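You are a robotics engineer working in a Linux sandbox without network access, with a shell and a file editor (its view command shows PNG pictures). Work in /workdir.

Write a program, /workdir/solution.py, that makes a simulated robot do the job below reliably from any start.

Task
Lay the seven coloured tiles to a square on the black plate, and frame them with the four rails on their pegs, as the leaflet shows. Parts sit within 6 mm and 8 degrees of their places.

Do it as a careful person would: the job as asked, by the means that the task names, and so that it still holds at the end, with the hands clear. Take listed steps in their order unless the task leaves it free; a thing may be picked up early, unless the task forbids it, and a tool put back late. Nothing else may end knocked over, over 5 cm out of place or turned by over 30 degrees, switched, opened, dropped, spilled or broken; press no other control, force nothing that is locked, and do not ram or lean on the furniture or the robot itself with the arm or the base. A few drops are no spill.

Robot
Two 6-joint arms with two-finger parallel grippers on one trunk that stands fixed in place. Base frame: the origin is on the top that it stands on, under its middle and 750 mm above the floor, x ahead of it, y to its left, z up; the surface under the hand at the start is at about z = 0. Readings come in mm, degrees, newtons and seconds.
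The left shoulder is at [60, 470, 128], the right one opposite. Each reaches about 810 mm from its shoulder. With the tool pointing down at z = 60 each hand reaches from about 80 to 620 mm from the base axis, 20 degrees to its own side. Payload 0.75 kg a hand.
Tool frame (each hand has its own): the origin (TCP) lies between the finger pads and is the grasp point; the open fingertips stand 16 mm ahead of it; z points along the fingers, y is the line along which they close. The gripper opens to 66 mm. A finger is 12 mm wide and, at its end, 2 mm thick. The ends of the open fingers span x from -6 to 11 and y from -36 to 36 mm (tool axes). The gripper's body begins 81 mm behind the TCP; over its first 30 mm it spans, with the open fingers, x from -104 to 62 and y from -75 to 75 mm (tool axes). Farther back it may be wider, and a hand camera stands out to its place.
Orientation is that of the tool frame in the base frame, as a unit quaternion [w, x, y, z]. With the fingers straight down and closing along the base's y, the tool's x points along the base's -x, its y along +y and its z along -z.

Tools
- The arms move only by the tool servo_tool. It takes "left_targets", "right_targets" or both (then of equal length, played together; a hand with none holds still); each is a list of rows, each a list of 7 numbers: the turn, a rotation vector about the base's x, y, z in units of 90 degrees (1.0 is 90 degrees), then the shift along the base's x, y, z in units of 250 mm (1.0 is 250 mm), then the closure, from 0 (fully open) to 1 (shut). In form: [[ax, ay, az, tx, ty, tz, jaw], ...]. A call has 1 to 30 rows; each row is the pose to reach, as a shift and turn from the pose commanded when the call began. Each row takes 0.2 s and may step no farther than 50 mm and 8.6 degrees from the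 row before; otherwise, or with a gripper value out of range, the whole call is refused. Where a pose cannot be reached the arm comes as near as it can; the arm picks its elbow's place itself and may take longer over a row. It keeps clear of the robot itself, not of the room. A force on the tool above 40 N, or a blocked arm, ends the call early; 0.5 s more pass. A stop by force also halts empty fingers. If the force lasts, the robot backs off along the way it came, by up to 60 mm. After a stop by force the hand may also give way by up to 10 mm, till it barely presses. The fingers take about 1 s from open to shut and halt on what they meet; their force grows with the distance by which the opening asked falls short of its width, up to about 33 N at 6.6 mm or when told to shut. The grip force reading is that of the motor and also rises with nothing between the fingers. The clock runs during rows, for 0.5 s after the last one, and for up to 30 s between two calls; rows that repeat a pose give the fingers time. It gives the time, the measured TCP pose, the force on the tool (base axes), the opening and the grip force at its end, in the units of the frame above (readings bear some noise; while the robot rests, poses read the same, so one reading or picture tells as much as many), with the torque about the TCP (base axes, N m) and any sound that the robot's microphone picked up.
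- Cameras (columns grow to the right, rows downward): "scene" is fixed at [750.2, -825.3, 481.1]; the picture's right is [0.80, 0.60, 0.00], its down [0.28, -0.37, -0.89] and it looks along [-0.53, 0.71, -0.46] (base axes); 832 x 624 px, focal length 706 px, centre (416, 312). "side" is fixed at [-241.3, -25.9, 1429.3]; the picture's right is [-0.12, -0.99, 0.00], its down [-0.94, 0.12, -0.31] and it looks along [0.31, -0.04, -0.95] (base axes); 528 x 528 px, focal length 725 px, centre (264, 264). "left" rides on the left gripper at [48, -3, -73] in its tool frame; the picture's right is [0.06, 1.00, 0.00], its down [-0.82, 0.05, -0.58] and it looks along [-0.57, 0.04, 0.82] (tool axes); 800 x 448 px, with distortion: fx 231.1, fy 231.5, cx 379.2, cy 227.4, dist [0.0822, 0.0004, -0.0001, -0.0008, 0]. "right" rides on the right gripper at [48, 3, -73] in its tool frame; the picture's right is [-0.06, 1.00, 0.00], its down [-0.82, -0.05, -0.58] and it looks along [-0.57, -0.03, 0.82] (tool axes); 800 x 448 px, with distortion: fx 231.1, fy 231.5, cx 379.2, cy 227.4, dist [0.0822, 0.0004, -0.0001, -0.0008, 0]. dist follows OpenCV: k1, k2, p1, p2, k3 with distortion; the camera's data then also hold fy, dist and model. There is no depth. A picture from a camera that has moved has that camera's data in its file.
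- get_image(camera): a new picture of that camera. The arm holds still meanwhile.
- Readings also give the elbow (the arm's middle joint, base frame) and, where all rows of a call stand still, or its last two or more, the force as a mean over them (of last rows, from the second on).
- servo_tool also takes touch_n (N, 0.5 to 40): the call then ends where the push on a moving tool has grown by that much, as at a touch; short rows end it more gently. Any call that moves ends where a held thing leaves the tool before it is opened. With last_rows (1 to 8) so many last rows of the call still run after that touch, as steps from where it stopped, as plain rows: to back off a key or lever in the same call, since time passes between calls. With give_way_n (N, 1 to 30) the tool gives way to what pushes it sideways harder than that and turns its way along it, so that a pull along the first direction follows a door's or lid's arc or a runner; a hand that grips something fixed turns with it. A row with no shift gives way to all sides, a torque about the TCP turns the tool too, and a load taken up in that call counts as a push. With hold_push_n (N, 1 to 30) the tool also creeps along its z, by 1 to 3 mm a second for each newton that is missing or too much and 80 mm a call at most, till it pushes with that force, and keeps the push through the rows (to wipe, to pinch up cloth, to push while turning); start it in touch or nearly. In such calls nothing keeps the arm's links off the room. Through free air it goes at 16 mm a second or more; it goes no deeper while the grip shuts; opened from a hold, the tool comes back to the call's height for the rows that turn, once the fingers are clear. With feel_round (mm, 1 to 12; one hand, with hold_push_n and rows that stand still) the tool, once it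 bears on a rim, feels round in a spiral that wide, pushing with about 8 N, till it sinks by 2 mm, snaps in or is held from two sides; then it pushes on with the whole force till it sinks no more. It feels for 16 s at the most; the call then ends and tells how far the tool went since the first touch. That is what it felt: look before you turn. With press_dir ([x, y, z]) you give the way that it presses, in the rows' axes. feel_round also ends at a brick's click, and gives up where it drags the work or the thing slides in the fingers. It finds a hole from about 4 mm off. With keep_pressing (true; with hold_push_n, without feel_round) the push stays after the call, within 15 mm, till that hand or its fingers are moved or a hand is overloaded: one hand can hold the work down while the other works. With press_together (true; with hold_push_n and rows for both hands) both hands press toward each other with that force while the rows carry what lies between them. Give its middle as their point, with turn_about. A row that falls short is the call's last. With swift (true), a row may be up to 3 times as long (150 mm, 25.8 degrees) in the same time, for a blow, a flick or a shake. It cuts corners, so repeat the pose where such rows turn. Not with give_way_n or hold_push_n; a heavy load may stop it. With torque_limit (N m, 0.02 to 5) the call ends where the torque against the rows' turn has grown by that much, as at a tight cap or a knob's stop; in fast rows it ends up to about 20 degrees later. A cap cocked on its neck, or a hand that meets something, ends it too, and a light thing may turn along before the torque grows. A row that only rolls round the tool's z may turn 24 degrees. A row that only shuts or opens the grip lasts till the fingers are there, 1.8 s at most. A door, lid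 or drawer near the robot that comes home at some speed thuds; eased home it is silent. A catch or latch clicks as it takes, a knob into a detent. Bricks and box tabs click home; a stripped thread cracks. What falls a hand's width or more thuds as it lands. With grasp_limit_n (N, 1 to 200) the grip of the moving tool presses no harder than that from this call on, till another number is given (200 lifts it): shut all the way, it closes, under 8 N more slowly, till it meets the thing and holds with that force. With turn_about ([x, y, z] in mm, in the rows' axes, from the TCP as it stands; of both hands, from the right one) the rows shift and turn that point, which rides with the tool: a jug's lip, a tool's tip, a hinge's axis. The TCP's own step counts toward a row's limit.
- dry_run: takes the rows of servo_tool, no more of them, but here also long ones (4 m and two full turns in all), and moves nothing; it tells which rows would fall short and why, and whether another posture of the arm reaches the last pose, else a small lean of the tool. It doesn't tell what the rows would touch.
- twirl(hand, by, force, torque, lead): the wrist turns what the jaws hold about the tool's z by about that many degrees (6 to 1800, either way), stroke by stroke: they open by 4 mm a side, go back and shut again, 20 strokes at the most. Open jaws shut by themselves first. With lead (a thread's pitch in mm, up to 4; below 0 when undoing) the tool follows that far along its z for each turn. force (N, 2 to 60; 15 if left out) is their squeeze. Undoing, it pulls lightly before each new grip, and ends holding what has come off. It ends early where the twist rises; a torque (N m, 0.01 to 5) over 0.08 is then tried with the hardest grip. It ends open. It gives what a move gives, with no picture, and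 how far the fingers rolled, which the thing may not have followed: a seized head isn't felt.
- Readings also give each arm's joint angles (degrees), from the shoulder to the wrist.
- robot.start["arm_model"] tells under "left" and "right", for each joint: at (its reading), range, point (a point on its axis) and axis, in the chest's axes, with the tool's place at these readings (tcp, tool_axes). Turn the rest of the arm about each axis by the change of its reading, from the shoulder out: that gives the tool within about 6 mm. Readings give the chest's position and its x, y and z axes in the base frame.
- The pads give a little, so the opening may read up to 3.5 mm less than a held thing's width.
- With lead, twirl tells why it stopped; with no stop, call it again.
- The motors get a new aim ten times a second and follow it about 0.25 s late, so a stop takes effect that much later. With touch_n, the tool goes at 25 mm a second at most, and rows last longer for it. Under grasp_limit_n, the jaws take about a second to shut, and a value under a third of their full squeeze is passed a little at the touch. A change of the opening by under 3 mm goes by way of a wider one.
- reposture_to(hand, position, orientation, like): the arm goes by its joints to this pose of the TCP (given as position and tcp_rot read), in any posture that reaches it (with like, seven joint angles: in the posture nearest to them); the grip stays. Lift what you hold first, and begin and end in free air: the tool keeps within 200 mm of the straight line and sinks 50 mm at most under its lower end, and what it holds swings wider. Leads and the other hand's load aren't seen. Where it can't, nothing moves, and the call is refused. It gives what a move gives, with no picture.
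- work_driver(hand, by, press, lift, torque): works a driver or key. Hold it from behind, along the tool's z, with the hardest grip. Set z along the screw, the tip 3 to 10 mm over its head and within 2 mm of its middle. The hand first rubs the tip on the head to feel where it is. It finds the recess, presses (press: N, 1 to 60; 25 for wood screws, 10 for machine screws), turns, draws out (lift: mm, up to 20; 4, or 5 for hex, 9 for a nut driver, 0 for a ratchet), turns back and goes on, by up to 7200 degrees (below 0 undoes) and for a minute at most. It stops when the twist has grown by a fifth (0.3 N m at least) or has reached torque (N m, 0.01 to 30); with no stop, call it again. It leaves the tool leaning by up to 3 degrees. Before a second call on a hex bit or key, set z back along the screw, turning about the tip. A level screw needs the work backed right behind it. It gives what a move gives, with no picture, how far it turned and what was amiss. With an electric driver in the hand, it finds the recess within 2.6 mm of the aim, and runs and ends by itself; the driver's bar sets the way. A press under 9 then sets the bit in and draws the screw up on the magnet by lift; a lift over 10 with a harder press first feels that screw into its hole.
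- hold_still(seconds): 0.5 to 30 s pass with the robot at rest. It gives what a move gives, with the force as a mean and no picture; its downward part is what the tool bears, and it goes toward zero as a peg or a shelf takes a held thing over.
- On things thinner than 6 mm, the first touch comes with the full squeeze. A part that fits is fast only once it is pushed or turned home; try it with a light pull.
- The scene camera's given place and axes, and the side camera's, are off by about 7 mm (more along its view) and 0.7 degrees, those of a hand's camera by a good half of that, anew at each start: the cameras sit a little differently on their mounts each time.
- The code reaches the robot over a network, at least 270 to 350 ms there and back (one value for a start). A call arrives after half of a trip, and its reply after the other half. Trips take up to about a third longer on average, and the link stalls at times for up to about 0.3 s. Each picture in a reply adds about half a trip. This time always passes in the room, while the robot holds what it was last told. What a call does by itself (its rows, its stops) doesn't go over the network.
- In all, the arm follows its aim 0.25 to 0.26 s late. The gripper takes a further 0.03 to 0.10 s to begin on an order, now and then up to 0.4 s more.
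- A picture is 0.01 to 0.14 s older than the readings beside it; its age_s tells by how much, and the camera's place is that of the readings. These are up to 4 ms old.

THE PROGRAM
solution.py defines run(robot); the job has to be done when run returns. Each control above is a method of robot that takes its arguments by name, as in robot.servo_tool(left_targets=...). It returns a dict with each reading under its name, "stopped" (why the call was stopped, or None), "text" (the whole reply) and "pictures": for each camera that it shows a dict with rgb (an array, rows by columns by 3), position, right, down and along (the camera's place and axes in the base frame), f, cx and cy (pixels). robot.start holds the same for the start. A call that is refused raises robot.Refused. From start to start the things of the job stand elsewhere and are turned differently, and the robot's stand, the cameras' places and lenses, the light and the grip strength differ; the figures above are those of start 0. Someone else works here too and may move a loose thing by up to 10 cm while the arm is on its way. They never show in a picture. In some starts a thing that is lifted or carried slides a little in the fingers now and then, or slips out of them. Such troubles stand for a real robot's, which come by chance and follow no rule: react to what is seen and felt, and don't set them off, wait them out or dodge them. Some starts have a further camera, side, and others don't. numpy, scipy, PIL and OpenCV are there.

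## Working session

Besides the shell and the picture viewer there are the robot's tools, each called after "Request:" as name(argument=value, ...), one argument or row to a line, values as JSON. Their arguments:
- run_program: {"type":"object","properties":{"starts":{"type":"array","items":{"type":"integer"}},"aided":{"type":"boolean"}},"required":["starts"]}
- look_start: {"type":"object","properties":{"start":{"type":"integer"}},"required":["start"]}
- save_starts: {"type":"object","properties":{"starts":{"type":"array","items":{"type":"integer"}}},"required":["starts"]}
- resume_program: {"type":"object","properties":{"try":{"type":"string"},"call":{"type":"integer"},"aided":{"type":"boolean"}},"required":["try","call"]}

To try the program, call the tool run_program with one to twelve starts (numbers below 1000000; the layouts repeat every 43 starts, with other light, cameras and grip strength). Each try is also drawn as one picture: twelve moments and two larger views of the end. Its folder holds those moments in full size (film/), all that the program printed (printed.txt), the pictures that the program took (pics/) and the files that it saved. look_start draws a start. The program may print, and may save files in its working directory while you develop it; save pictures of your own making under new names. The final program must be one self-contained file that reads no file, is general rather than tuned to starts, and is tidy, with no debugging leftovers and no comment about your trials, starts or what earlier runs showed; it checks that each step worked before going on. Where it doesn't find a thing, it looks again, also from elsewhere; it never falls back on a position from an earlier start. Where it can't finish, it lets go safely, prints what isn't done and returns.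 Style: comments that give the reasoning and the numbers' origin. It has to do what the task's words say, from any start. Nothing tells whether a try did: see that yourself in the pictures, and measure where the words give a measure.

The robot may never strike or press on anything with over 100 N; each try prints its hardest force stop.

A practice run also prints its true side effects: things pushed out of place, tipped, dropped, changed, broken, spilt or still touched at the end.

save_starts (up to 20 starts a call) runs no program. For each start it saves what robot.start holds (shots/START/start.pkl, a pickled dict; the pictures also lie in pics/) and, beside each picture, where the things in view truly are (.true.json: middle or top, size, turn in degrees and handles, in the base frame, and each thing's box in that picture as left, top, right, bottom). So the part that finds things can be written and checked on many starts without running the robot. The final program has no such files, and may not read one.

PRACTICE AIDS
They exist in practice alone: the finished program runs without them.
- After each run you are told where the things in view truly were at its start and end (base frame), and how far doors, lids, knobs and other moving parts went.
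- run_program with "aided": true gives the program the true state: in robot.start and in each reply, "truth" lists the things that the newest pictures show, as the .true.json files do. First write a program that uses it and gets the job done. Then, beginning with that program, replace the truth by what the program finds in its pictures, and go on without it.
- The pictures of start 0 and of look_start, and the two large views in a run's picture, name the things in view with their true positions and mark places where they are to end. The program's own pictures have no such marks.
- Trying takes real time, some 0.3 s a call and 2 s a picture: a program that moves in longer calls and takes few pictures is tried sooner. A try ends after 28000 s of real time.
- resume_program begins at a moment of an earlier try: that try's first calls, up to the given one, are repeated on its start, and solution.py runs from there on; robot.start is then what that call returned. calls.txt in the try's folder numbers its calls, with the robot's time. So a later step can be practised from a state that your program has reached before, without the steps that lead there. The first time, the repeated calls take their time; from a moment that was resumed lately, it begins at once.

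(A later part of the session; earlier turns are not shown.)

```bash
cd /workdir && cat src/p9_eyes.py src/pa_fetch.py src/pb_job.py
```

```text
# ------------------------------------------------------- looking and finding

def view_pose(target, yaw, pitch, roll, distance):
    """A hand pose that has the target in the clear part of the picture, above the fingers."""
    T = hand_pose((0, 0, 0), yaw, pitch, roll)
    return moved(T, target - apply(T, (45.0, 0, -94) + distance * np.array([-0.17, 0, 0.985])))


class Eyes(Hands):
    """Getting to know the table at the start, finding parts again, and checking those that are laid."""

    def get_to_know(self):
        """Look over the table with both hands, and calibrate them on their fingers and the plate."""
        scene, shots = self.scene, []
        for arm in self.arms:
            self.active = arm
            self.park()
        for arm in self.arms:
            own = self.sweep(arm)
            self.travel(arm, hand_pose((200, 260 * arm.side, 160), -90 * DEG * arm.side, -20 * DEG))
            arm.set_gap(16)
            arm.mount = find_mount(own + [arm.look()], arm.mount)
            arm.tint = np.median([shot.table / shot.table[1] for shot in own], axis=0) * TABLE_COLOUR[1] / TABLE_COLOUR
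            arm.aim_gap(OPEN)
            shots += own
        for shot in shots:
            shot.update()
        plate = spot_plate([shot for shot in shots if abs(shot.hand[1, 3]) < 300])
        views = []
        for arm in self.arms[::-1]:
            plate = self.calibrate_arm(arm, plate, views)
        shots += [shot for shot, _, _ in views]
        for shot in shots:
            shot.update()
        scene.anchor = plate
        scene.set_plate(plate)
        scene.find_leaflet(shots)
        scene.survey(shots)
        for arm in self.arms[::-1]:
            self.touch_plate(arm)
        keep(self)

    def touch_plate(self, arm):
        """The pictures leave the fingers' length open by a millimetre or two: a touch on the plate tells it."""
        scene = self.scene
        spots = [scene.plate.T @ hand_pose((x, y, PLATE_TOP), yaw * DEG)
                 for x, y, yaw in product((-70, -30, 10), (-75, -30, 10, 50), range(0, 360, 45))]
        spots = [T for T in spots if finger_room(T, (0, 0), scene.low_things(scene.plate, scene.board)) > 10]
        # From there the camera should look across the plate, as it will at work.
        spot = min(spots, key=lambda T: self.planner.cost(arm, T) + norm(apply(T, (-30, 0, 0)) - scene.plate.middle) / 30)
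        place = inv(scene.plate.T) @ spot
        arm.aim_gap(0)
        self.hover(arm, spot)
        spot = scene.plate.T @ place
        for height in (20, 6):
            arm.land(raised(spot, height), 0.9)
        arm.go(raised(spot, -3.5), step=1.5, trust=0.0)         # presses with about 10 N
        length = arm.hand[2, 3] - spot[2, 3]
        note("touch", arm.name, place[:2, 3], yaw_of(place @ DOWN) / DEG, float(length), arm.force)
        arm.rise(45)
        arm.aim_gap(OPEN)
        if -2 < length < 3.5:
            arm.lengthen(length)

    def sweep(self, arm):
        """Pictures of this arm's half of the table, from well above all that stands on it."""
        shots = []
        arm.aim_gap(OPEN)
        for y, pitch in ((480, 0), (360, 0), (240, 0), (120, 0), (100, 24)):
            self.travel(arm, hand_pose((290, y * arm.side, 205 - 1.2 * pitch), -90 * DEG * arm.side, pitch * DEG))
            shots.append(arm.look())
        return shots

    def calibrate_arm(self, arm, plate, views):
        """Add this arm's views of the plate, from many sides, and refit its errors after each."""
        toward = unit((plate[:3, 3] - arm.shoulder) * (1, 1, 0))
        before, misses = len(views), np.zeros(1)
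        for yaw, pitch, roll, distance in ((0, 15, 0, 290), (55, 10, 20, 260), (100, -10, 25, 230), (25, 10, 0, 190),
                                           (-55, 10, -20, 260), (-100, -10, -25, 230)):
            T = view_pose(plate[:3, 3], arm.bearing(plate[:3, 3]) + yaw * DEG, pitch * DEG, roll * DEG, distance)
            places = (moved(T, -k * toward) for k in range(0, 200, 5))
            # The leaflet, not yet measured, stands behind the plate: the hand stays short of the plate's middle.
            T = next((T for T in places if self.planner.cost(arm, raised(T, -20)) < 7
                      and T[0, 3] < plate[0, 3] + 10), None)
            if T is None:
                continue
            self.travel(arm, T)
            shot = arm.look()
            rough = len(views) < before + 2
            guess, reaches = (spot_plate([shot]), (24, 14, 8, 5, 3, 2)) if rough else (plate, (10, 6, 3, 2))
            seen, information, good, _ = catch_plate(shot, guess, spread(15, 15, 5, 5), reaches)
            note(arm.name, yaw, "n", good, twist_of(inv(plate) @ seen) / [1, 1, 1, DEG, DEG, DEG])
            if good > 50:
                views.append((shot, inv(shot.camera) @ seen, information))
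                plate, misses = calibrate(self.arms, views, plate)
        while misses.max() > 4 and len(views) > before:         # sound views miss by about 1
            del views[misses.argmax()]
            plate, misses = calibrate(self.arms, views, plate) if views else (plate, np.zeros(1))
        note("calibrated", arm.name, misses, arm.errors / np.r_[[DEG] * 6, [1] * 6, [DEG] * 3])
        if len(views) < before + 4:
            raise Trouble(f"the {arm.name} camera's views of the plate do not agree")
        return plate

    def search(self, part):
        """Look for a missing part round its last place, then over the whole table, then spot by spot."""
        scene = self.scene

        def look_at(point, height):
            if part.T is None and point is not None:
                shots = self.examine(point, height)
                if shots:
                    scene.spot(part, scene.views(shots, scene.grid, 16 if part.is_rail else 8), scene.grid)

        look_at(part.hint, 130)
        look_at(part.hint, 85)
        if part.T is None:
            scene.survey([shot for arm in self.arms for shot in self.sweep(arm)])
        look_at(part.hint, 85)
        for y, x in product(range(-390, 391, 130), (110, 240, 370, 500)):
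            look_at(np.array([x, y, 0.0]), 110)
        if part.T is None:
            raise Trouble(f"{part} is nowhere to be seen")
        part.laid = self.in_place(part)

    def examine(self, point, height):
        """Close pictures of a place from two sides; the loose parts there are measured anew."""
        shots = list(islice(self.overlook(point, height), 2))
        for shot in shots:
            self.review(shot, point, 120)
        return shots

    def lies_flat(self, part):
        return abs(self.offset(part)[2]) < 2.3 and tilt_of(self.place_of(part)) < 2.5 * DEG

    def in_place(self, part):
        """Whether a rail sits on its pegs, or a tile can be slid home; its edge may still ride on a neighbour."""
        if part.is_rail:
            part.home = min(RAIL_HOMES, key=lambda home: norm(home[:2, 3] - self.place_of(part)[:2, 3]))
        x, y, z, yaw = self.offset(part)
        if part.is_rail:
            return bool(np.hypot(x, y) < 3 and abs(yaw) < 3 and self.lies_flat(part))
        return bool(np.hypot(x, y) < 17 and abs(yaw) < 15 and abs(z) < 4 and tilt_of(part.T) < 12 * DEG)

    def inspect(self):
        """Measure the laid parts from two sides or more, which also shows if one rides on another."""
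        scene, shots, cameras = self.scene, [], []
        unsure = laid = [part for part in scene.parts if part.laid]
        for shot in self.overlook(scene.anchor[:3, 3], 105):
            if not self.plate_seen:
                before = scene.anchor
                self.find_plate()
                if norm(scene.anchor[:2, 3] - before[:2, 3]) > 5:
                    return self.inspect()
                continue
            # Pictures from different postures agree best if each is referred to the plate that it shows.
            shots.append(shot)
            cameras.append(inv(scene.plate.T) @ shot.camera)
            scene.set_plate(scene.anchor)
            for view, camera in zip(shots, cameras):
                view.camera = scene.anchor @ camera
            if len(shots) > 1:
                unsure = [part for part in unsure if not scene.measure(part, shots, part.T, (9, 6, 4, 2, 2), 0.6)]
                if not unsure:
                    break
        for part in laid:
            note("  inspected", part.name, self.offset(part), tilt_of(part.T) / DEG, part in unsure)
            part.laid = self.in_place(part)
            if part in unsure and not covers(shots, part, scene.parts):
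                part.lose()
        if not all(part.laid for part in laid):
            raise Trouble(" and ".join(str(part) for part in laid if not part.laid) + " left the proper place")


# ------------------------------------------------------------ fetching parts

def cheapest(ways):
    """The ways that are possible at all, in the order of their cost, which each has in first place."""
    return sorted((way for way in ways if way[0] < np.inf), key=lambda way: way[0])


class Fetcher(Eyes):
    """Getting a part into a hand that can lay it, by way of a free place if need be."""

    def ways_to_take(self, part, but=()):
        """(cost, arm, grasp) for taking the part where it lies, if the things in but were gone."""
        ways = []
        for grasp in self.grasps[part]:
            costs = cheapest((self.planner.cost(arm, part.T @ grasp.approach), arm) for arm in self.arms)
            tight = 24 * ramp(self.room_for(part, grasp, but), 2.5, -3.5) ** 2 if costs else 0
            ways += [(cost + grasp.cost + tight, arm, grasp) for cost, arm in costs]
        return cheapest(ways)

    def direct_ways(self, part, ways, goal):
        """(cost, arm, grasp, end) for those ways that also reach the goal; goal and end are in the plate frame."""
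        return cheapest((cost + self.laying_cost(arm, grasp, self.scene.plate.T @ end), arm, grasp, end)
                        for cost, arm, grasp in ways if grasp.clumsiness < np.inf for end in part.alike(goal))

    def laying_cost(self, arm, grasp, T):
        return grasp.clumsiness + self.planner.cost(arm, T @ grasp.hand)

    def takers(self, part, goal):
        """(cost, arm, grasp) of the ways that suit each arm best for laying the part, wherever it comes from."""
        return [way for arm in self.arms
                for way in cheapest((grasp.cost + self.laying_cost(arm, grasp, self.scene.plate.T @ end), arm, grasp)
                                    for grasp in self.grasps[part] if grasp.cost + grasp.clumsiness < 6
                                    for end in part.alike(goal))[:4]]

    def effort(self, part, but=()):
        return min((way[0] for way in self.ways_to_take(part, but)), default=np.inf)

    def in_the_way(self, part):
        """A loose part that has to go first: it lies on this one, on the plate, or where the fingers must go."""
        scene = self.scene
        loose = [other for other in scene.parts if other is not part and other.T is not None and not other.laid]
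        for other in loose:
            if other in scene.lying_on(part):
                return self.in_the_way(other) or other
        effort = self.effort(part)
        for other in loose:
            if not scene.lying_on(other):
                if other.middle[2] > PLATE_TOP and gap_between(other.footprint, scene.plate.footprint) < -12:
                    return other
                if effort > 4 and gap_between(other.footprint, part.footprint) < 20 \
                        and self.effort(other) + 2 < effort > self.effort(part, [other]) + 4:
                    return other
        return None

    def fetch(self, part, goal):
        """Take the part so that it can be laid at the goal. Returns the arm, and which like pose suits it."""
        if tilt_of(part.T) > 2 * DEG or self.effort(part) > 4 or self.scene.lying_on(part):
            self.examine(part.middle, 85)
        for detours in range(7):
            limit = 7 + 2 * detours         # a grasp that costs more is only the last choice
            other = self.in_the_way(part)
            if other:
                self.relocate(other, limit)
                continue
            ways = [way for way in self.ways_to_take(part) if way[0] < limit]
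            detour = min([way[0] for way in self.takers(part, goal)] + [20]) + 4 + 3 * detours
            for cost, arm, grasp, end in self.direct_ways(part, ways, goal)[:12]:
                if cost < ways[0][0] + detour and self.allowed(arm, part.T @ grasp.approach) \
                        and self.allowed(arm, self.scene.plate.T @ end @ grasp.hand):
                    note("fetch", part.name, arm.name, float(cost), float(grasp.cost))
                    self.pick(arm, part, grasp)
                    return arm, end
            self.relocate(part, limit)
        raise Trouble(f"no hand can bring {part} to its place")

    def relocate(self, part, limit):
        """Move the part to a free place, from which one of the hands can bring it home."""
        cost, arm, grasp = next((way for way in self.ways_to_take(part)[:40]
                                 if self.allowed(way[1], part.T @ way[2].approach)), (np.inf, None, None))
        if cost > limit and self.draw_out(part, cost + 2):
            return
        if arm is None:
            raise Trouble(f"no hand can take {part}")
        T = self.free_place(arm, part, grasp.hand)
        note("relocate", part.name, arm.name, float(cost), float(grasp.cost), "to", T[:3, 3], yaw_of(T) / DEG)
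        self.pick(arm, part, grasp)
        self.set_down(arm, T)

    def draw_out(self, part, limit):
        """Rake a part that the fingers cannot get round toward where they can, if that costs less than the limit."""
        scene, cost = self.scene, self.planner.cost
        plain = [grasp for grasp in self.grasps[part] if grasp.cost < 0.1]
        others, centre = scene.low_things(part), part.middle * (1, 1, 0)
        ways = []
        for heading, length in product(np.arange(0, 360, 15) * DEG, (40, 70, 100)):
            shift = rot_z(heading) @ (length, 0, 0)
            if not scene.can_slide(part, shift):
                continue
            then = min(20, *(cost(arm, moved(part.T, shift) @ grasp.hand) for arm in self.arms for grasp in plain))
            for flip, pitch in product((0, np.pi), (0, 12, -12, 25, -25, 38, -38)):
                height = apply(part.T, part.corners)[:, 2].min() + 0.8 + TIP_HALF * abs(np.sin(pitch * DEG))
                forks = (hand_pose(rot_z(heading) @ (-back, 0, max(height, 0.8)), heading + flip, pitch * DEG)
                         for back in range(12, 100, 2))
                fork = next(T for T in forks if finger_room(moved(T, centre), (FORK, FORK), [part]) > FORK_PLAY)
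                start = moved(fork, centre)
                if min(finger_room(moved(start, k * shift), (FORK, FORK), others) for k in (0, 0.3, 0.6, 1)) > 2:
                    ways += [(max(cost(arm, start), cost(arm, moved(start, shift))) + abs(pitch) / 25 + length / 70 + then,
< truncated lines 283-309 >
...rest) for T in places[:400]
                         for rest in (part.resting(T, T[2, 3], roll) for roll in rolls))
        for _, T in rated[:20]:
            if self.allowed(arm, T @ hand):
                return T
        raise Trouble(f"there is no free place for {part}")


# ------------------------------------------------------------------- the job

SNUG = (1.0, -1.0)      # pushed into the first two rails' corner, the square lies that far (away, left) off centre
# Until the last tile is in, each waits this far from its place, so that the next one
# finds a gap of 2 mm or more on every side. The pegs leave 5.4 mm for that.
WAITING = {"pink": (1.0, 3.2), "blue": SNUG, "yellow": (-0.4, 2.6), "orange": (-1.8, -0.2),
           "red": (-4.0, 0.2), "purple": (-3.6, 3.6), "green": (-1.2, 1.2)}
LETTING_GO = 1.5        # each finger's way on release; for less, the jaws would first open wider
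FAULTS = (Trouble, np.linalg.LinAlgError)


class Job(Fetcher):

    def hand_for(self, T):
        """The hand's pose that has the held part at T of the plate frame, as it now sits in the fingers."""
        hand = self.scene.plate.T @ T @ inv(self.grip)
        if self.planner.cost(self.active, hand, 3) == np.inf:
            raise Trouble(f"{self.held} has slid too far in the fingers")
        return hand

    def open_side(self, rail):
        """The way in which the rail gets away from the rails that it would touch in its place."""
        away = np.zeros(3)
        for other in self.scene.rails:
            along, across, _ = apply(inv(rail.home), other.home[:3, 3])
            if other.laid and across < 100:
                away += (1, 0, 0) if along < 0 else (0, -1, 0)
        return (self.scene.plate.T @ rail.home)[:3, :3] @ away

    def lay_rail(self, rail):
        arm, end = self.fetch(rail, rail.home)
        entry = PEG_TOP - PLATE_TOP + 0.5
        # A rail clears its neighbours by half a millimetre and meets them before it meets the pegs.
        # So it comes in at a slant; once it is beside them, they only guide it.
        slant = 0.45 * self.open_side(rail)
        self.hover(arm, self.hand_for(end))
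        # The pegs' bevels catch an error of a millimetre. Feeling round would drag the loose plate
        # along, so a miss is tried anew: as measured at first, then a little to each side.
        for shift in np.vstack([np.zeros((3, 2)), ring(0.9, 4), ring(1.5, 5)]):
            arm.land(self.hand_for(raised(end, entry + 13)), 1.0, slant)
            self.look(arm)
            seat = self.hand_for(moved(end, (*shift, 0)))
            self.rehearse(arm, raised(seat, entry), 8, slant)
            miss = arm.land(raised(seat, entry), 0.0, slant)
            note("  entry", shift, miss, arm.force)
            if norm(miss[:2]) > 1.4 or miss[2] > 2.8:
                continue
            # Only a rail that has begun to sink is pressed further: on a peg's head it would swing in the fingers.
            for height, reached in ((3.0, 6.0), (-2.0, 2.0)):
                arm.go(raised(seat, height), step=2.0, trust=0.0)
                note("  seat", height, arm.hand[:3, 3] - seat[:3, 3], arm.force)
                if arm.hand[2, 3] - seat[2, 3] > reached:
                    break
            else:
                self.look(arm)
                note("  seated", self.offset(rail), tilt_of(inv(self.scene.plate.T) @ rail.T) / DEG)
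                if self.in_place(rail):
                    self.release(arm, 4)
                    rail.T, rail.laid = self.scene.plate.T @ end, True
                    return
        raise Trouble("a rail does not go onto its pegs")

    def mounted(self, home):
        return any(rail.laid and np.allclose(rail.home, home) for rail in self.scene.rails)

    def mount_rail(self, home):
        """Lay the handiest loose rail at this place."""
        loose = [rail for rail in self.scene.rails if not rail.laid]
        for rail in loose:
            rail.home = home

        def effort(rail):
            direct = self.direct_ways(rail, self.ways_to_take(rail), home)
            return min([self.effort(rail) + 8] + [way[0] for way in direct]) + 20 * len(self.scene.lying_on(rail))

        self.lay_rail(min(loose, key=effort))
        self.inspect()
        keep(self)

    def staging(self, part, goal):
        """The pose nearest to the goal at which there is room to let go of the held tile; both in the plate frame."""
        scene, width = self.scene, self.grasp.width
        others = scene.low_things(part, scene.plate, scene.board)
        goal = scene.plate.T @ goal
        shifts = Grid(-14, 14.1, -14, 14.1, 0.25).points
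        outline = hull(apply(goal, part.corners))
        room = np.min([gap_between(outline, body.footprint, shifts) for body in others], axis=0)
        tips = apply(inv(self.grip), at_height(box(-TIP_HALF, TIP_HALF, -width / 2, width / 2), 0))[:, 2].min()
        ways = []
        # Lower is gentler. Where it is tight, the fingertips stay above the tiles, or above the pegs as well.
        for least in (1.5, TILE_HEIGHT + 1.7, PEG_TOP - PLATE_TOP + 1.5):
            height = max(1.2, least - tips)
            fingers = finger_room(raised(goal, height) @ inv(self.grip), (width, width + 2 * LETTING_GO), others, shifts)
            cost = 0.05 * norm(shifts, axis=-1) + 0.05 * height + 60 * ramp(np.minimum(room, fingers), 2.5, -7.5) ** 2
            i = np.unravel_index(cost.argmin(), cost.shape)
            ways.append((cost[i], moved(goal, (*shifts[i], height))))
            note("  staging", float(height), shifts[i], "room", float(room[i]), float(fingers[i]), float(cost[i]))
        return inv(scene.plate.T) @ cheapest(ways)[0][1]

    def lay_tile(self, part):
        scene = self.scene
        # Pink is pushed at a slant, so it starts as far to the left as it has to stay off the rail.
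        shift = (-8.0, 11.5) if part.name == "pink" else WAITING[part.name]
        arm, end = self.fetch(part, moved(part.home, (*shift, 0)))
        others, width = scene.low_things(part, scene.plate, scene.board), self.grasp.width
        self.hover(arm, self.hand_for(end))
        for attempt in range(6):
            arm.land(raised(self.hand_for(self.staging(part, end)), 16), 1.0)
            self.look(arm)
            T = self.hand_for(self.staging(part, end))
            self.rehearse(arm, T, 12)
            miss = arm.land(T, 0.0)
            self.feel(arm)
            part.T = arm.hand @ self.grip
            room = min(gap_between(part.footprint, body.footprint) for body in others)
            fingers = finger_room(arm.hand, (width, width + 2 * LETTING_GO), others)
            note("  land", miss, "room", float(room), float(fingers), self.offset(part), "force", arm.force)
            if norm(miss[:2]) < 2.5 and miss[2] < 2 and min(room, fingers) > 0.9 - 0.2 * attempt:
                self.release(arm, LETTING_GO)
                part.T, part.laid = part.resting(part.T, PLATE_TOP, 0), True
                return self.inspect()
        raise Trouble(f"{part} does not come down clear of its neighbours")

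    def pushes(self, goals, tolerance):
        """(part, goal, side) for each push that would bring a tile nearer to its goal, the longest first."""
        found = []
        for part, shift in goals.items():
            goal = min(part.alike(moved(part.home, (*shift, 0))), key=lambda G: abs(yaw_of(inv(G) @ self.place_of(part))))
            for i, n in enumerate(part.normals[:-2]):
                ends = at_height(part.outline[[i, (i + 1) % len(part.outline)]], 0)
                out = apply(inv(goal) @ self.place_of(part), 0.85 * ends + 0.15 * ends[::-1]) @ n - part.offsets[i]
                if out.max() > tolerance and out.mean() > 0:
                    found.append((-out.max(), part, goal, i))
        return [way[1:] for way in cheapest(found)]

    def nudge(self, part, goal, i, beyond):
        """Push side i of the tile to where it belongs, and that much beyond. False if no finger fits in."""
        scene = self.scene
        error = inv(goal) @ self.place_of(part)
        n, height = part.normals[i], 2.6
        along = np.cross((0, 0, 1), n)
        ends = at_height(part.outline[[i, (i + 1) % len(part.outline)]], 0) @ along
        direction = -goal[:3, :3] @ n
        # A push through the middle squares the tile up. If it is too short for that, the end that stands out
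        # is pushed: the farther off the middle, the more the tile turns (its radius of gyration is about 18 mm).
        askew = yaw_of(error)
        best = -np.sign(askew) * min(18 ** 2 * abs(askew) / max(error[:3, 3] @ n + beyond, 0.3), 30)
        others = scene.low_things(part, scene.plate, scene.board)
        ways = []
        for slide, flip in product(np.arange(-36, 37, 1.5), (0, np.pi)):
            if ends[0] + 7 < slide < ends[1] - 7:
                point = n * part.offsets[i] + slide * along
                out = apply(error, point) @ n - part.offsets[i]
                back = out + 3.0 + finger_thickness(TILE_HEIGHT - height)
                lift = 0 if self.lies_flat(part) else max(apply(error, point)[2], 0)      # where it rides on a neighbour
                tip = goal @ hand_pose(point + back * n + (0, 0, height + lift), np.arctan2(along[1], along[0]) + flip)
                gap, front, T = 2 * (out + 3.0 + beyond), int(np.sign(tip[:3, 1] @ direction)), scene.plate.T @ tip
                # The pushing finger may meet other tiles at the very end of its way, and move them too.
                room = min(finger_room(T, (0, gap + 2), others, sides=(-front,)),
                           finger_room(T, (0, gap - 2 * beyond - 3), others, sides=(front,)))
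                ways += [(self.planner.cost(arm, T) + abs(slide - best) / 4 + ramp(room, 3, 1) + (arm is not self.active)
                          + abs(yaw_of(inv(T) @ arm.hand)) / 4, arm, tip, lift, slide) for arm in self.arms if room > 1.2]
        if not cheapest(ways):
            return False

        def stroke(hand):
            T = inv(goal) @ hand
            return 2 * (T[:3, 3] @ n - part.offsets[i] - finger_thickness(TILE_HEIGHT + lift - T[2, 3]) + beyond)

        _, arm, tip, lift, slide = cheapest(ways)[0]
        note("nudge", part.name, i, arm.name, float(cheapest(ways)[0][0]), float(beyond), "at", float(slide), "from", self.offset(part))
        self.push(arm, tip, stroke)
        part.T = moved(part.T, scene.plate.T[:3, :3] @ direction * max(error[:3, 3] @ n, 0))
        return True

    def tidy(self, goals, tolerance, rounds):
        """Slide laid tiles to their goals. Where they end against the rails, they are pushed firmly."""
        done = []
        for _ in range(rounds):
            for part, goal, i in self.pushes(goals, tolerance):
                firm, again = goals[part] == SNUG, done.count((part, i))
                if again < 2 and self.nudge(part, goal, i, 1.2 * firm + 0.6 * again):
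                    done.append((part, i))
                    self.inspect()
                    break
            else:
                break
        for part in goals:
            if not self.lies_flat(part):
                part.laid = False
                raise Trouble(f"{part} does not lie flat")

    def overhang(self, home):
        """How far the tiles reach into a rail's place."""
        corners = np.vstack([apply(inv(home) @ self.place_of(part), part.corners) for part in self.scene.tiles.values()])
        return RAIL_HALF[1] - corners[:, 1].min()

    def build(self):
        """The leaflet's steps in order; what is done already is passed over."""
        scene, goals = self.scene, {}
        for part in scene.parts:
            if part.T is None:
                self.search(part)
        for home in RAIL_HOMES[:2]:
            if not self.mounted(home):
                self.mount_rail(home)
        for name, part in scene.tiles.items():
            if not part.laid:
                self.tidy(goals, 1.3, 6)
                keep(self)
                self.lay_tile(part)
                keep(self)
            goals[part] = WAITING[name]
            if name == "blue":
                goals[scene.tiles["pink"]] = SNUG
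        for home in RAIL_HOMES[2:]:
            if not self.mounted(home):
                wide = any(self.overhang(place) > -0.4 for place in RAIL_HOMES if not self.mounted(place))
                self.tidy(dict.fromkeys(goals, SNUG), 0.8 if wide else 4, 12)
                note("overhang", [round(float(self.overhang(h)), 2) for h in RAIL_HOMES])
                keep(self)
                if self.overhang(home) > 0.6:       # the play of the rail's holes
                    raise Trouble("the tiles do not close up enough for the last rails")
                self.mount_rail(home)

    def not_done(self):
        """The parts that are not within the task's 6 mm and 8 degrees."""
        return [part for part in self.scene.parts
                if not (part.laid and norm(self.offset(part)[:3]) < 6 and abs(self.offset(part)[3]) < 8)]

    def recover(self):
        """Get the hand up and empty after a step that went wrong; its grasp is less liked from now on."""
        arm = self.active
        if self.grasp:
            self.grasp.cost += 1.5
        if arm:
            arm.rise(max(TRAVEL_HEIGHT - arm.hand[2, 3], 12))
            if self.held:
                self.look(arm)
                self.set_down(arm, self.free_place(arm, self.held, inv(self.grip)))
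            arm.set_gap(OPEN)
        self.grasp = None

    def let_go(self):
        """The last resort: lower what is held until it touches, and leave it there."""
        arm = self.active
        if self.held:
            arm.go(raised(arm.hand, -arm.hand[2, 3]), step=10, touch_n=10)
            self.release(arm, 5)

    def work(self, refused):
        """Go on after each trouble from where things then stand, until one and the same keeps coming back."""
        troubles = []
        while len(troubles) < 30 and max(map(troubles.count, troubles), default=0) < 6:
            try:
                if troubles:
                    self.recover()
                if self.scene.anchor is None:
                    self.get_to_know()
                if any(part.laid for part in self.scene.parts):
                    self.inspect()
                self.build()
                break
            except (*FAULTS, refused) as trouble:
                print(f"Looking again, since {trouble}.")
                note("TROUBLE", trouble)
                troubles.append(str(trouble))
        for step in (self.recover, self.let_go, self.park):
            try:
                step()
            except (*FAULTS, refused) as trouble:
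                print(f"While getting clear: {trouble}.")


def run(robot):
    job = Job(robot)
    job.work(robot.Refused)
    missing = job.not_done()
    print("Not in place: " + ", ".join(map(str, missing)) + "." if missing else "The square is laid and framed.")
```

```bash
cd /workdir && cat src/p7_reach.py src/p8_hands.py
```

```text
# ------------------------------------------------------- room for the hand

TRAVEL_HEIGHT = 62.0        # of the fingertips: over every part and switch, yet a short fall for a part that slips
POLE = Body(ring(36, 8), 1500, np.eye(4))


def rim_points(x0, x1, half, z):
    corners = box(x0, x1, -half, half)
    k = np.arange(0, 1, 0.1)[:, None, None]
    return at_height((corners + k * (np.roll(corners, -1, axis=0) - corners)).reshape(-1, 2), z)


# The open fingers, and the gripper's body as the task gives it, in the hand frame.
HAND_HULL = np.vstack([rim_points(-5, 5, 35, 0), rim_points(-25, 15, 58, -50), rim_points(-104, 62, 75, -97),
                       rim_points(-104, 62, 75, -127), rim_points(-115, 62, 75, -170), rim_points(-45, 45, 45, -230)])
HAND_WAIST = rim_points(-45, 45, 75, -110)       # what of it first meets the arm's own foot


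def finger_room(T, gaps, bodies, shifts=np.zeros(2), sides=(-1, 1)):
    """Least distance of the fingers from low things, while the opening is anywhere between the two gaps."""
    room = np.full(shifts.shape[:-1], 20.0)
    for side in sides:
        def section(h):
            outline = box(-TIP_HALF - 0.36 * h, TIP_HALF + 0.2 * h, gaps[0] / 2, gaps[1] / 2 + finger_thickness(h))
            return apply(T, at_height(outline * (1, side), -h))
        tip = section(0)
        for body in bodies:
            depth = body.top - tip[:, 2].min()
            if depth > -3 and norm(body.T[:2, 3] - T[:2, 3]) < 220:
                beside = gap_between(hull(np.vstack([tip, section(max(depth, 0))])), body.footprint, shifts)
                # Passing over a thing is as good as passing beside it, with a smaller margin.
                room = np.minimum(room, np.maximum(beside, -3 * depth if depth < 0 else -np.inf))
    return room


def finger_thickness(height):
    return 1.6 + 0.45 * height


class Grasp:
    """A way to hold a part, with the hand's pose in the part's frame once the fingers have closed.

    Before that it stands at approach, and each finger has play to spare. cost rates it for taking the
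    part, clumsiness for laying it; where that is infinite, it only gets a part out of an awkward spot.
    """

    def __init__(self, hand, approach, width, play, cost, clumsiness=np.inf):
        self.hand, self.approach, self.width, self.cost, self.clumsiness = hand, approach, width, cost, clumsiness
        self.opening = min(OPEN, width + 2 * play)

    def aligned(self, grip):
        """The nearest pose in the hand that flat pads allow: slid along them, or turned between them."""
        return twist(twist_of(grip @ self.hand) * (1, 0, 1, 0, 1, 0)) @ inv(self.hand)

    def doubt(self, slide, swing):
        """Covariance of the held part's pose, in its own axes, if it may have slid and swung so far."""
        R, p = self.hand[:3, :3], self.hand[:3, 3]
        change = np.block([[R, np.cross(p, R.T).T], [np.zeros((3, 3)), R]])
        return change @ np.diag([slide, 0.5, slide, 0.5 * DEG, swing * DEG, 0.6 * DEG]) ** 2 @ change.T


def grasps_of(part):
    """Across the longest side and through the centre of area: a triangle's tip meets the other pad."""
    lengths = norm(np.roll(part.outline, -1, axis=0) - part.outline, axis=1)
    across = normals(part.outline)[lengths > lengths.max() - 1][:max(1, part.folds // 2)]
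    slides = {"rail": (0, 20, -20, 40, -40), "green": (0, 9, -9), "red": (0, 7, -7)}.get(part.name, (0,))
    grasps = []
    for n, slide, pitch in product(np.vstack([across, -across]), slides, (0, 12, -12, 25, -25)):
        extent = part.corners[:, :2] @ n
        along, width = np.array([n[1], -n[0]]), np.ptp(extent)
        if part.is_rail:
            # The tips stay above the tiles beside it. Off its middle or at a slant, a rail is hard to aim.
            place, height, clumsiness = slide, 7.0, (slide / 20) ** 2 + 1.5 * (pitch / 12) ** 2
        elif pitch:
            # Only the lower corner of a slanted fingertip gets beside a tile: that goes low and to the middle.
            place, height, clumsiness = slide + 0.12 * pitch, 0.6, np.inf
        else:
            place, height, clumsiness = slide, 1.8, 0.0
        middle = n * (extent.max() + extent.min()) / 2 + place * along
        hand = hand_pose((*middle, height + TIP_HALF * abs(np.sin(pitch * DEG))),
                         np.arctan2(along[1], along[0]), pitch * DEG)
        cost = abs(slide) / 20 + abs(pitch) / 8
        grasps += [Grasp(hand, hand, width, 5.5, cost, clumsiness), Grasp(hand, hand, width, 2.2, cost + 1.5, clumsiness)]
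        for sign in (1, -1):
            # Off-centre, one finger first draws the part toward the other; askew, they turn it.
            shift = min(15, (OPEN - width) / 2 - 4)
            if shift > 5:
                grasps.append(Grasp(hand, hand @ flat(0, sign * shift), width, shift + 4, cost + 2))
            if part.is_rail:
                grasps.append(Grasp(hand, part.rolled(np.eye(4), sign * 20 * DEG) @ hand, width, 8, cost + 1))
                upright = part.rolled(np.eye(4), sign * np.pi / 2) @ raised(hand, 2)
                grasps.append(Grasp(upright, upright, RAIL_HEIGHT, 6, cost))
            else:
                askew = pose(rot_z(sign * 11 * DEG) @ hand[:3, :3], hand[:3, 3])
                grasps.append(Grasp(hand, askew, width, 6.5, cost + 3 + 2 * (width > 60)))
        if not part.is_rail:
            grasps.append(Grasp(raised(hand, 1.2), raised(hand, 1.2), width, 4, cost + 2))
    return grasps


class Planner:
    """Chooses poses and paths that the arms reach without meeting the leaflet, the trunk or themselves."""

    def __init__(self, scene):
        self.scene = scene

    def clearance(self, arm, T, load=np.zeros((0, 3))):
        """Distance of the hand, its load and the forearm from the leaflet and the trunk."""
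        wrist = apply(T, (0, 0, -WRIST_TO_TCP - TCP_TO_TIP))
        forearm = wrist + np.outer((50, 100, 150), unit(arm.shoulder - wrist))
        points = apply(T, np.vstack([HAND_HULL, load]))
        return min(min(body.beyond(points).max(axis=1).min(), body.beyond(forearm).max(axis=1).min() - 45)
                   for body in (POLE, self.scene.leaflet) if body.T is not None)

    def cost(self, arm, T, grace=0):
        """How ill the pose suits the arm, with room to come down on it; infinite where it cannot.

        grace (mm or degrees) lets a chosen pose stand when a closer look has shifted it a little.
        """
        if T[2, 2] > -0.69 or norm(T[:2, 3] - arm.shoulder[:2]) > 690 or not arm.reaches(raised(T, 55 - 10 * grace)):
            return np.inf
        q = arm.joints_for(T)
        spare = np.minimum(q - JOINT_LOW, JOINT_HIGH - q) / DEG
        clearance = self.clearance(arm, T)
        foot = norm(apply(T, HAND_WAIST)[:, :2] - arm.shoulder[:2], axis=1).min()
        if min(spare.min() - 4, clearance - 7, foot - 84, apply(T, HAND_HULL[80:])[:, 2].min() - 28) < -grace:
            return np.inf
        return 3 * ramp(spare[2], 30, 5) + ramp(spare[5], 40, 4) + 4 * ramp(clearance, 35, 5) \
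            + 5 * ramp(foot, 115, 85) + 5 * ramp(abs(T[2, 1]), 0.15, 0.7)

    def route(self, arm, A, B, load):
        """Corners of the shortest clear way from A to B, round the leaflet and the trunk."""
        def brought(T, x, y, swing):
            """T at another place: turned as before, or swung along with the arm, which spares the wrist."""
            place = np.array([x, y, T[2, 3]])
            return pose(rot_z(swing * (arm.bearing(place) - arm.bearing(T[:3, 3]))) @ T[:3, :3], place)

        ways = [[B]]
        for x, swing in product((180, 240, 300, 360), (0, 1)):
            out, back = (brought(T, x, T[1, 3], swing) for T in (A, B))
            ways += [[brought(T, x, (A[1, 3] + B[1, 3]) / 2, swing), B] for T in (A, B)]
            ways += [[out, B], [back, B], [out, back, B]]
        ways.sort(key=lambda way: sum(norm(a[:3, 3] - b[:3, 3]) + 20 for a, b in zip([A] + way, way)))

        def margins(T):
            """From the leaflet and the trunk, from the arm's own foot, and from its full stretch."""
            return np.array([self.clearance(arm, T, load), norm(T[:2, 3] - arm.shoulder[:2]) - 190,
                             30 + 10 * (arm.joints_for(T)[2] - JOINT_LOW[2]) / DEG])

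        # On the way, no margin may get smaller than 30 mm, or than it is at either end.
        wanted = np.min([np.full(3, 30), margins(A), margins(B)], axis=0) - 2
        least = []
        for way in ways:
            least.append(np.min([margins(T) for a, b in zip([A] + way, way) for T in arm.line(a, b, 20)], axis=0))
            if np.all(least[-1] >= wanted):
                return way
        best = np.min(least - wanted, axis=1).argmax()
        note("route", least[best], wanted)
        if np.any(least[best] < np.minimum(wanted, 5) - 2):
            raise Trouble(f"no clear way for the {arm.name} hand")
        return ways[best]


# ------------------------------------------------------------ single actions

FORK, FORK_PLAY = 20.0, 4.0     # for raking: an opening that no tile passes, and how far behind it the fingers land


class Hands:
    """Looking, picking, setting down and sliding, with one arm at a time."""

    def __init__(self, robot):
        self.arms = [Arm(robot, "left"), Arm(robot, "right")]
        self.scene = Scene()
        self.planner = Planner(self.scene)
        self.grasps = {part: grasps_of(part) for part in self.scene.parts}
        self.active = None              # the arm that is out over the table
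        self.held = None                # the part in its fingers ...
        self.grasp = None               # ... how it was taken ...
        self.grip = None                # ... and that part's pose in the hand frame
        self.plate_seen = True          # whether the last picture of the plate showed it in its place

    def park(self):
        arm, self.active = self.active, None
        if arm:
            self.move(arm, hand_pose((270, 440 * arm.side, 210), -45 * DEG * arm.side))

    def travel(self, arm, T):
        if arm is not self.active:
            self.park()
            self.active = arm
        self.move(arm, T)

    def move(self, arm, T):
        load = apply(self.grip, self.held.corners) if self.held else np.zeros((0, 3))
        start, end = (raised(X, max(0, TRAVEL_HEIGHT - X[2, 3])) for X in (arm.hand, T))
        way = self.planner.route(arm, start, end, load)
        stopped = arm.go(*([start] if start[2, 3] > arm.hand[2, 3] + 15 else []), *way, step=40)
        note("move", arm.name, T[:3, 3], yaw_of(T @ DOWN) / DEG, len(way), "miss", arm.hand[:3, 3] - end[:3, 3], stopped)
        self.feel(arm)
        if norm(arm.hand[:3, 3] - end[:3, 3]) > 12 and not stopped:
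            stopped = arm.go(end)
        if stopped or norm(arm.hand[:3, 3] - end[:3, 3]) > 25:
            raise Trouble(f"the {arm.name} hand did not get where it should: {stopped}")

    def allowed(self, arm, T):
        """Near its trunk or the arm's own foot, the robot has the last word on a pose."""
        if norm(T[:2, 3]) > 175 and norm(T[:2, 3] - arm.shoulder[:2]) > 230:
            return True
        if arm is not self.active:
            self.park()
        start = hand_pose(arm.shoulder * (1, 1, 0) + (250, -200 * arm.side, 90), -40 * DEG * arm.side)
        # Near its own body the robot only edges on, row by row: so the last stretch has many rows.
        way = [start] + arm.line(start, raised(T, 60), 150)[::-3][::-1] + [raised(T, h) for h in (45, 30, 20, 12, 10)]
        return arm.would_reach(way, [moved(T, d) for d in ((2, 2, 10), (-2, -2, 6), (2, -2, 2), (-2, 2, -1))])

    def overlook(self, point, height):
        """Pictures of a place from one side after another, the handiest first."""
        ways = []
        for arm, yaw, back in product([self.active] if self.held else self.arms,
                                      np.arange(0, 360, 30) * DEG, (15, 60, 105, 150)):
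            T = hand_pose(point * (1, 1, 0) + rot_z(yaw) @ (-back, 0, height), yaw)
            ways.append((self.planner.cost(arm, raised(T, -20)) + back / 40 + 2 * (arm is not self.active)
                         + 4 * ramp(norm(T[:2, 3] - arm.shoulder[:2]), 290, 220)
                         + 4 * ramp(norm(T[:2, 3]), 200, 150), arm, yaw, T))
        taken = []
        for cost, arm, yaw, T in sorted(ways, key=lambda way: way[0]):
            if cost < 9 and all(abs(wrap(yaw - other)) > 80 * DEG for other in taken):
                taken.append(yaw)
                self.travel(arm, T)
                yield self.look(arm)

    def look(self, arm):
        """A picture, from which the held part, the plate and the parts on it are measured anew."""
        shot, scene = arm.look(), self.scene
        self.feel(arm)
        if self.held:
            # The part may have slid in the fingers: a second, wider search shows that.
            part, prior = self.held, shot.hand @ self.grasp.aligned(self.grip)
            fits = [fit_part([shot], part, prior, self.grasp.doubt(slide, swing), reaches, lifted=True)
                    for slide, swing, reaches in ((1.5, 0.7, (6, 4, 2, 2)), (6, 10, (20, 14, 8, 4, 2, 2)))]
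            T, support, _ = fits[1] if fits[1][1] > fits[0][1] + 0.1 else fits[0]
            note("  held", part.name, twist_of(self.grasp.hand @ inv(shot.hand) @ T) / [1, 1, 1, DEG, DEG, DEG], float(fits[0][1]), float(fits[1][1]), "gap", arm.gap)
            if support > 0.4:
                self.grip = inv(shot.hand) @ T
            part.T = shot.hand @ self.grip
        if norm(shot.hand[:2, 3] - scene.anchor[:2, 3]) < 130:
            self.plate_seen = scene.refit_plate(shot)
            for part in scene.parts:
                if part.laid:
                    self.follow_up(shot, part)
        return shot

    def feel(self, arm):
        """Check that the held part is still between the fingers."""
        if self.held and arm.gap < self.grasp.width - 6:
            part, self.held, self.grasp = self.held, None, None
            part.lose(arm.hand[:3, 3])
            raise Trouble(f"{part} slipped out of the fingers")

    def follow_up(self, shot, part):
        """Update a part that lies on the plate; what the picture does not show stays as it was."""
        T = self.place_of(part)
        guess = self.scene.plate.T @ flat(*T[:2, 3], yaw_of(T), PLATE_TOP)
        fit, support, _ = fit_part([shot], part, guess, spread(1.5, 0.4, 0.3, 1.5), (6, 3, 2), self.scene.parts)
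        if support > 0.6 and tilt_of(T) < 2.5 * DEG:
            part.T = fit
        note("  laid", part.name, self.offset(part), float(support))

    def place_of(self, part):
        return inv(self.scene.plate.T) @ part.T

    def offset(self, part):
        """The part's distance from its place: away, to the left, up (mm) and turned (degrees)."""
        T = self.place_of(part)
        return np.r_[T[:3, 3] - part.home[:3, 3], wrap(yaw_of(T) - yaw_of(part.home), 2 * np.pi / part.folds) / DEG]

    def hover(self, arm, T):
        """Bring the hand over a pose on the plate, and look; someone may have moved the plate meanwhile."""
        scene = self.scene
        place = inv(scene.plate.T) @ T
        self.travel(arm, raised(T, 45))
        self.look(arm)
        if not self.plate_seen:
            self.find_plate()
            self.travel(arm, raised(scene.plate.T @ place, 45))
            self.look(arm)

    def find_plate(self):
        """Look at the plate from higher up. If it has been moved, that was by 100 mm at the most."""
        scene, shots = self.scene, []
        for shot in self.overlook(scene.anchor[:3, 3], 170):
            if self.plate_seen:
                return
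            shots.append(shot)
            guess = spot_plate(shots, [part for part in scene.parts if part.laid], scene.board)
            T, _, good, wanted = catch_plate(shot, guess, spread(8, 0.6, 0.15, 3), (14, 8, 5, 3, 2))
            note("find plate", T[:2, 3], yaw_of(T) / DEG, good, wanted)
            if good > max(40, 0.6 * wanted) and norm(T[:2, 3] - scene.anchor[:2, 3]) < 120:
                scene.anchor = flat(*T[:2, 3], yaw_of(T))
                scene.set_plate(T)
                return
        raise Trouble("the plate is not to be made out")

    def rehearse(self, arm, T, height, slant=np.zeros(3)):
        """Practise the descent in the air above T until the arm ends where it is asked to."""
        for trust in (0.9, 0.6, 0.5):
            miss = arm.land(raised(T, height), trust, slant)
            note("  rehearse", miss)
            if norm(miss) < (1.2 if trust > 0.8 else 1.8):
                break

    def descend(self, arm, T, beside, above):
        """Land on T within these tolerances; the fingers may end on something, which shows as height.

        If they keep ending a little high, that is the table: far out, heights are up to 3 mm off.
        """
        for attempt in range(4):
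            self.rehearse(arm, T, 16)
            miss = arm.land(T, 0.0)
            note("  land", miss, "force", arm.force)
            if norm(miss[:2]) < beside + 0.2 * attempt and miss[2] < above + 0.6 * attempt:
                return
        raise Trouble(f"the {arm.name} hand does not come down where it should")

    def room_for(self, part, grasp, but=()):
        """How much room the open fingers have beside other things and above the table."""
        T = part.T @ grasp.approach
        tips = apply(T, at_height(box(-TIP_HALF, TIP_HALF, -grasp.opening / 2, grasp.opening / 2), 0))
        return min(finger_room(T, (grasp.width, grasp.opening), self.scene.low_things(part, *but)),
                   3 * tips[:, 2].min() + 3)

    def pick(self, arm, part, grasp):
        self.grasp = grasp
        room = self.room_for(part, grasp)
        arm.aim_gap(OPEN)
        self.travel(arm, raised(part.T @ grasp.approach, 55))
        shots = [self.look(arm)]
        self.confirm(part, shots)
        self.review(shots[0], part.middle, 60, but=part)
        if self.planner.cost(arm, part.T @ grasp.approach, 3) == np.inf or self.room_for(part, grasp) < min(room - 1, 0.5):
            raise Trouble(f"seen from close by, {part} needs another grasp")
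        arm.aim_gap(grasp.opening)
        arm.land(raised(part.T @ grasp.approach, 22), 1.0)
        self.confirm(part, shots[:int(tilt_of(part.T) > 2 * DEG)] + [self.look(arm)])
        play, lower = (grasp.opening - grasp.width) / 2, 1.5 * min(part.missed, 2)
        self.descend(arm, raised(part.T @ grasp.approach, -lower), np.clip(play - 0.4, 1.3, 2.5), 1.8 + lower)
        grip = inv(arm.hand @ inv(grasp.approach) @ grasp.hand) @ part.T
        arm.relax()
        arm.set_gap(0)
        note("  closed", arm.gap, float(grasp.width))
        if not -3.8 < arm.gap - grasp.width < 2:        # the pads give by up to 3.5 mm
            part.missed += 1
            arm.set_gap(grasp.opening)
            raise Trouble(f"the fingers did not close on {part}")
        self.held, self.grip, part.laid, part.missed = part, grasp.aligned(grip), False, 0
        arm.rise(45)
        self.look(arm)

    def review(self, shot, point, radius, but=None):
        """Measure the loose parts round a point again, as far as this picture shows them well."""
        for part in self.scene.parts:
            if part.T is not None and part is not but and not part.laid and outside(point, part.footprint) < radius:
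                self.scene.measure(part, [shot], part.T, (9, 6, 4, 2, 2), least=0.7)

    def confirm(self, part, shots):
        """Measure a part from close by, just before it is taken."""
        if not self.scene.measure(part, shots, part.T, (14, 8, 4, 2, 2)):
            part.lose()
            self.grasp = None
            raise Trouble(f"{part} is no longer where it was")

    def release(self, arm, play):
        """Open by so much on each side, and go up with the fingers still that close."""
        arm.relax()
        note("  release", float(play), "tips", (inv(self.scene.plate.T) @ arm.hand)[:3, 3])
        arm.set_gap(min(OPEN, arm.gap + 1.3 + 2 * play))
        note("  released", arm.gap, "tips", (inv(self.scene.plate.T) @ arm.hand)[:3, 3])
        part, self.held, self.grasp = self.held, None, None
        part.T = arm.hand @ self.grip
        arm.rise(45)
        arm.aim_gap(OPEN)

    def set_down(self, arm, T):
        """Leave the held part at a free place."""
        part = self.held
        self.travel(arm, raised(T @ inv(self.grip), 45))
        self.look(arm)
        hand = T @ inv(self.grip)
        arm.land(raised(hand, 16), 1.0)
        miss = arm.land(raised(hand, 0.5), 0.0)
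        note("  set down", miss)
        self.feel(arm)
        self.release(arm, 5)
        part.T = part.resting(part.T, self.scene.floor_at(T[:2, 3]), 0)

    def rake(self, arm, part, fork, shift):
        """Set the parted fingertips down behind the part, at fork from its centre, and draw it along by the shift."""
        self.travel(arm, raised(moved(fork, part.middle * (1, 1, 0)), 55))
        self.confirm(part, [self.look(arm)])
        arm.aim_gap(FORK)
        start = moved(fork, part.middle * (1, 1, 0))
        self.descend(arm, start, 2.5, 3.5)
        # Aimed a little low, the tips brush the table rather than ride over the part.
        stopped = arm.go(raised(moved(start, shift + FORK_PLAY * unit(shift)), -1), step=6, trust=0.5)
        note("  raked", arm.hand[:3, 3] - start[:3, 3], shift, arm.force, stopped)
        arm.rise(45)
        arm.aim_gap(OPEN)
        part.lose(part.middle + shift)      # it turns on the way

    def push(self, arm, tip, stroke):
        """Set the shut fingers down and open them, so that one of them pushes a tile along.

        The jaws move far more exactly than the arm does. stroke(hand) gives the opening that brings
        the finger to its goal from where the hand has really come to rest; poses are in the plate frame.
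        """
        plate = self.scene.plate
        arm.aim_gap(0)
        self.hover(arm, plate.T @ tip)
        arm.land(raised(plate.T @ tip, 20), 1.0)
        self.descend(arm, plate.T @ tip, 2.0, 1.3)
        arm.relax()
        hand = inv(plate.T) @ arm.hand
        arm.set_gap(stroke(hand))
        note("  pushed", float(stroke(hand)), arm.gap, "height", hand[2, 3] - PLATE_TOP, "gave", (inv(plate.T) @ arm.hand - hand)[:3, 3], "force", arm.force)
        arm.set_gap(0)
        arm.rise(45)
        arm.aim_gap(OPEN)
```

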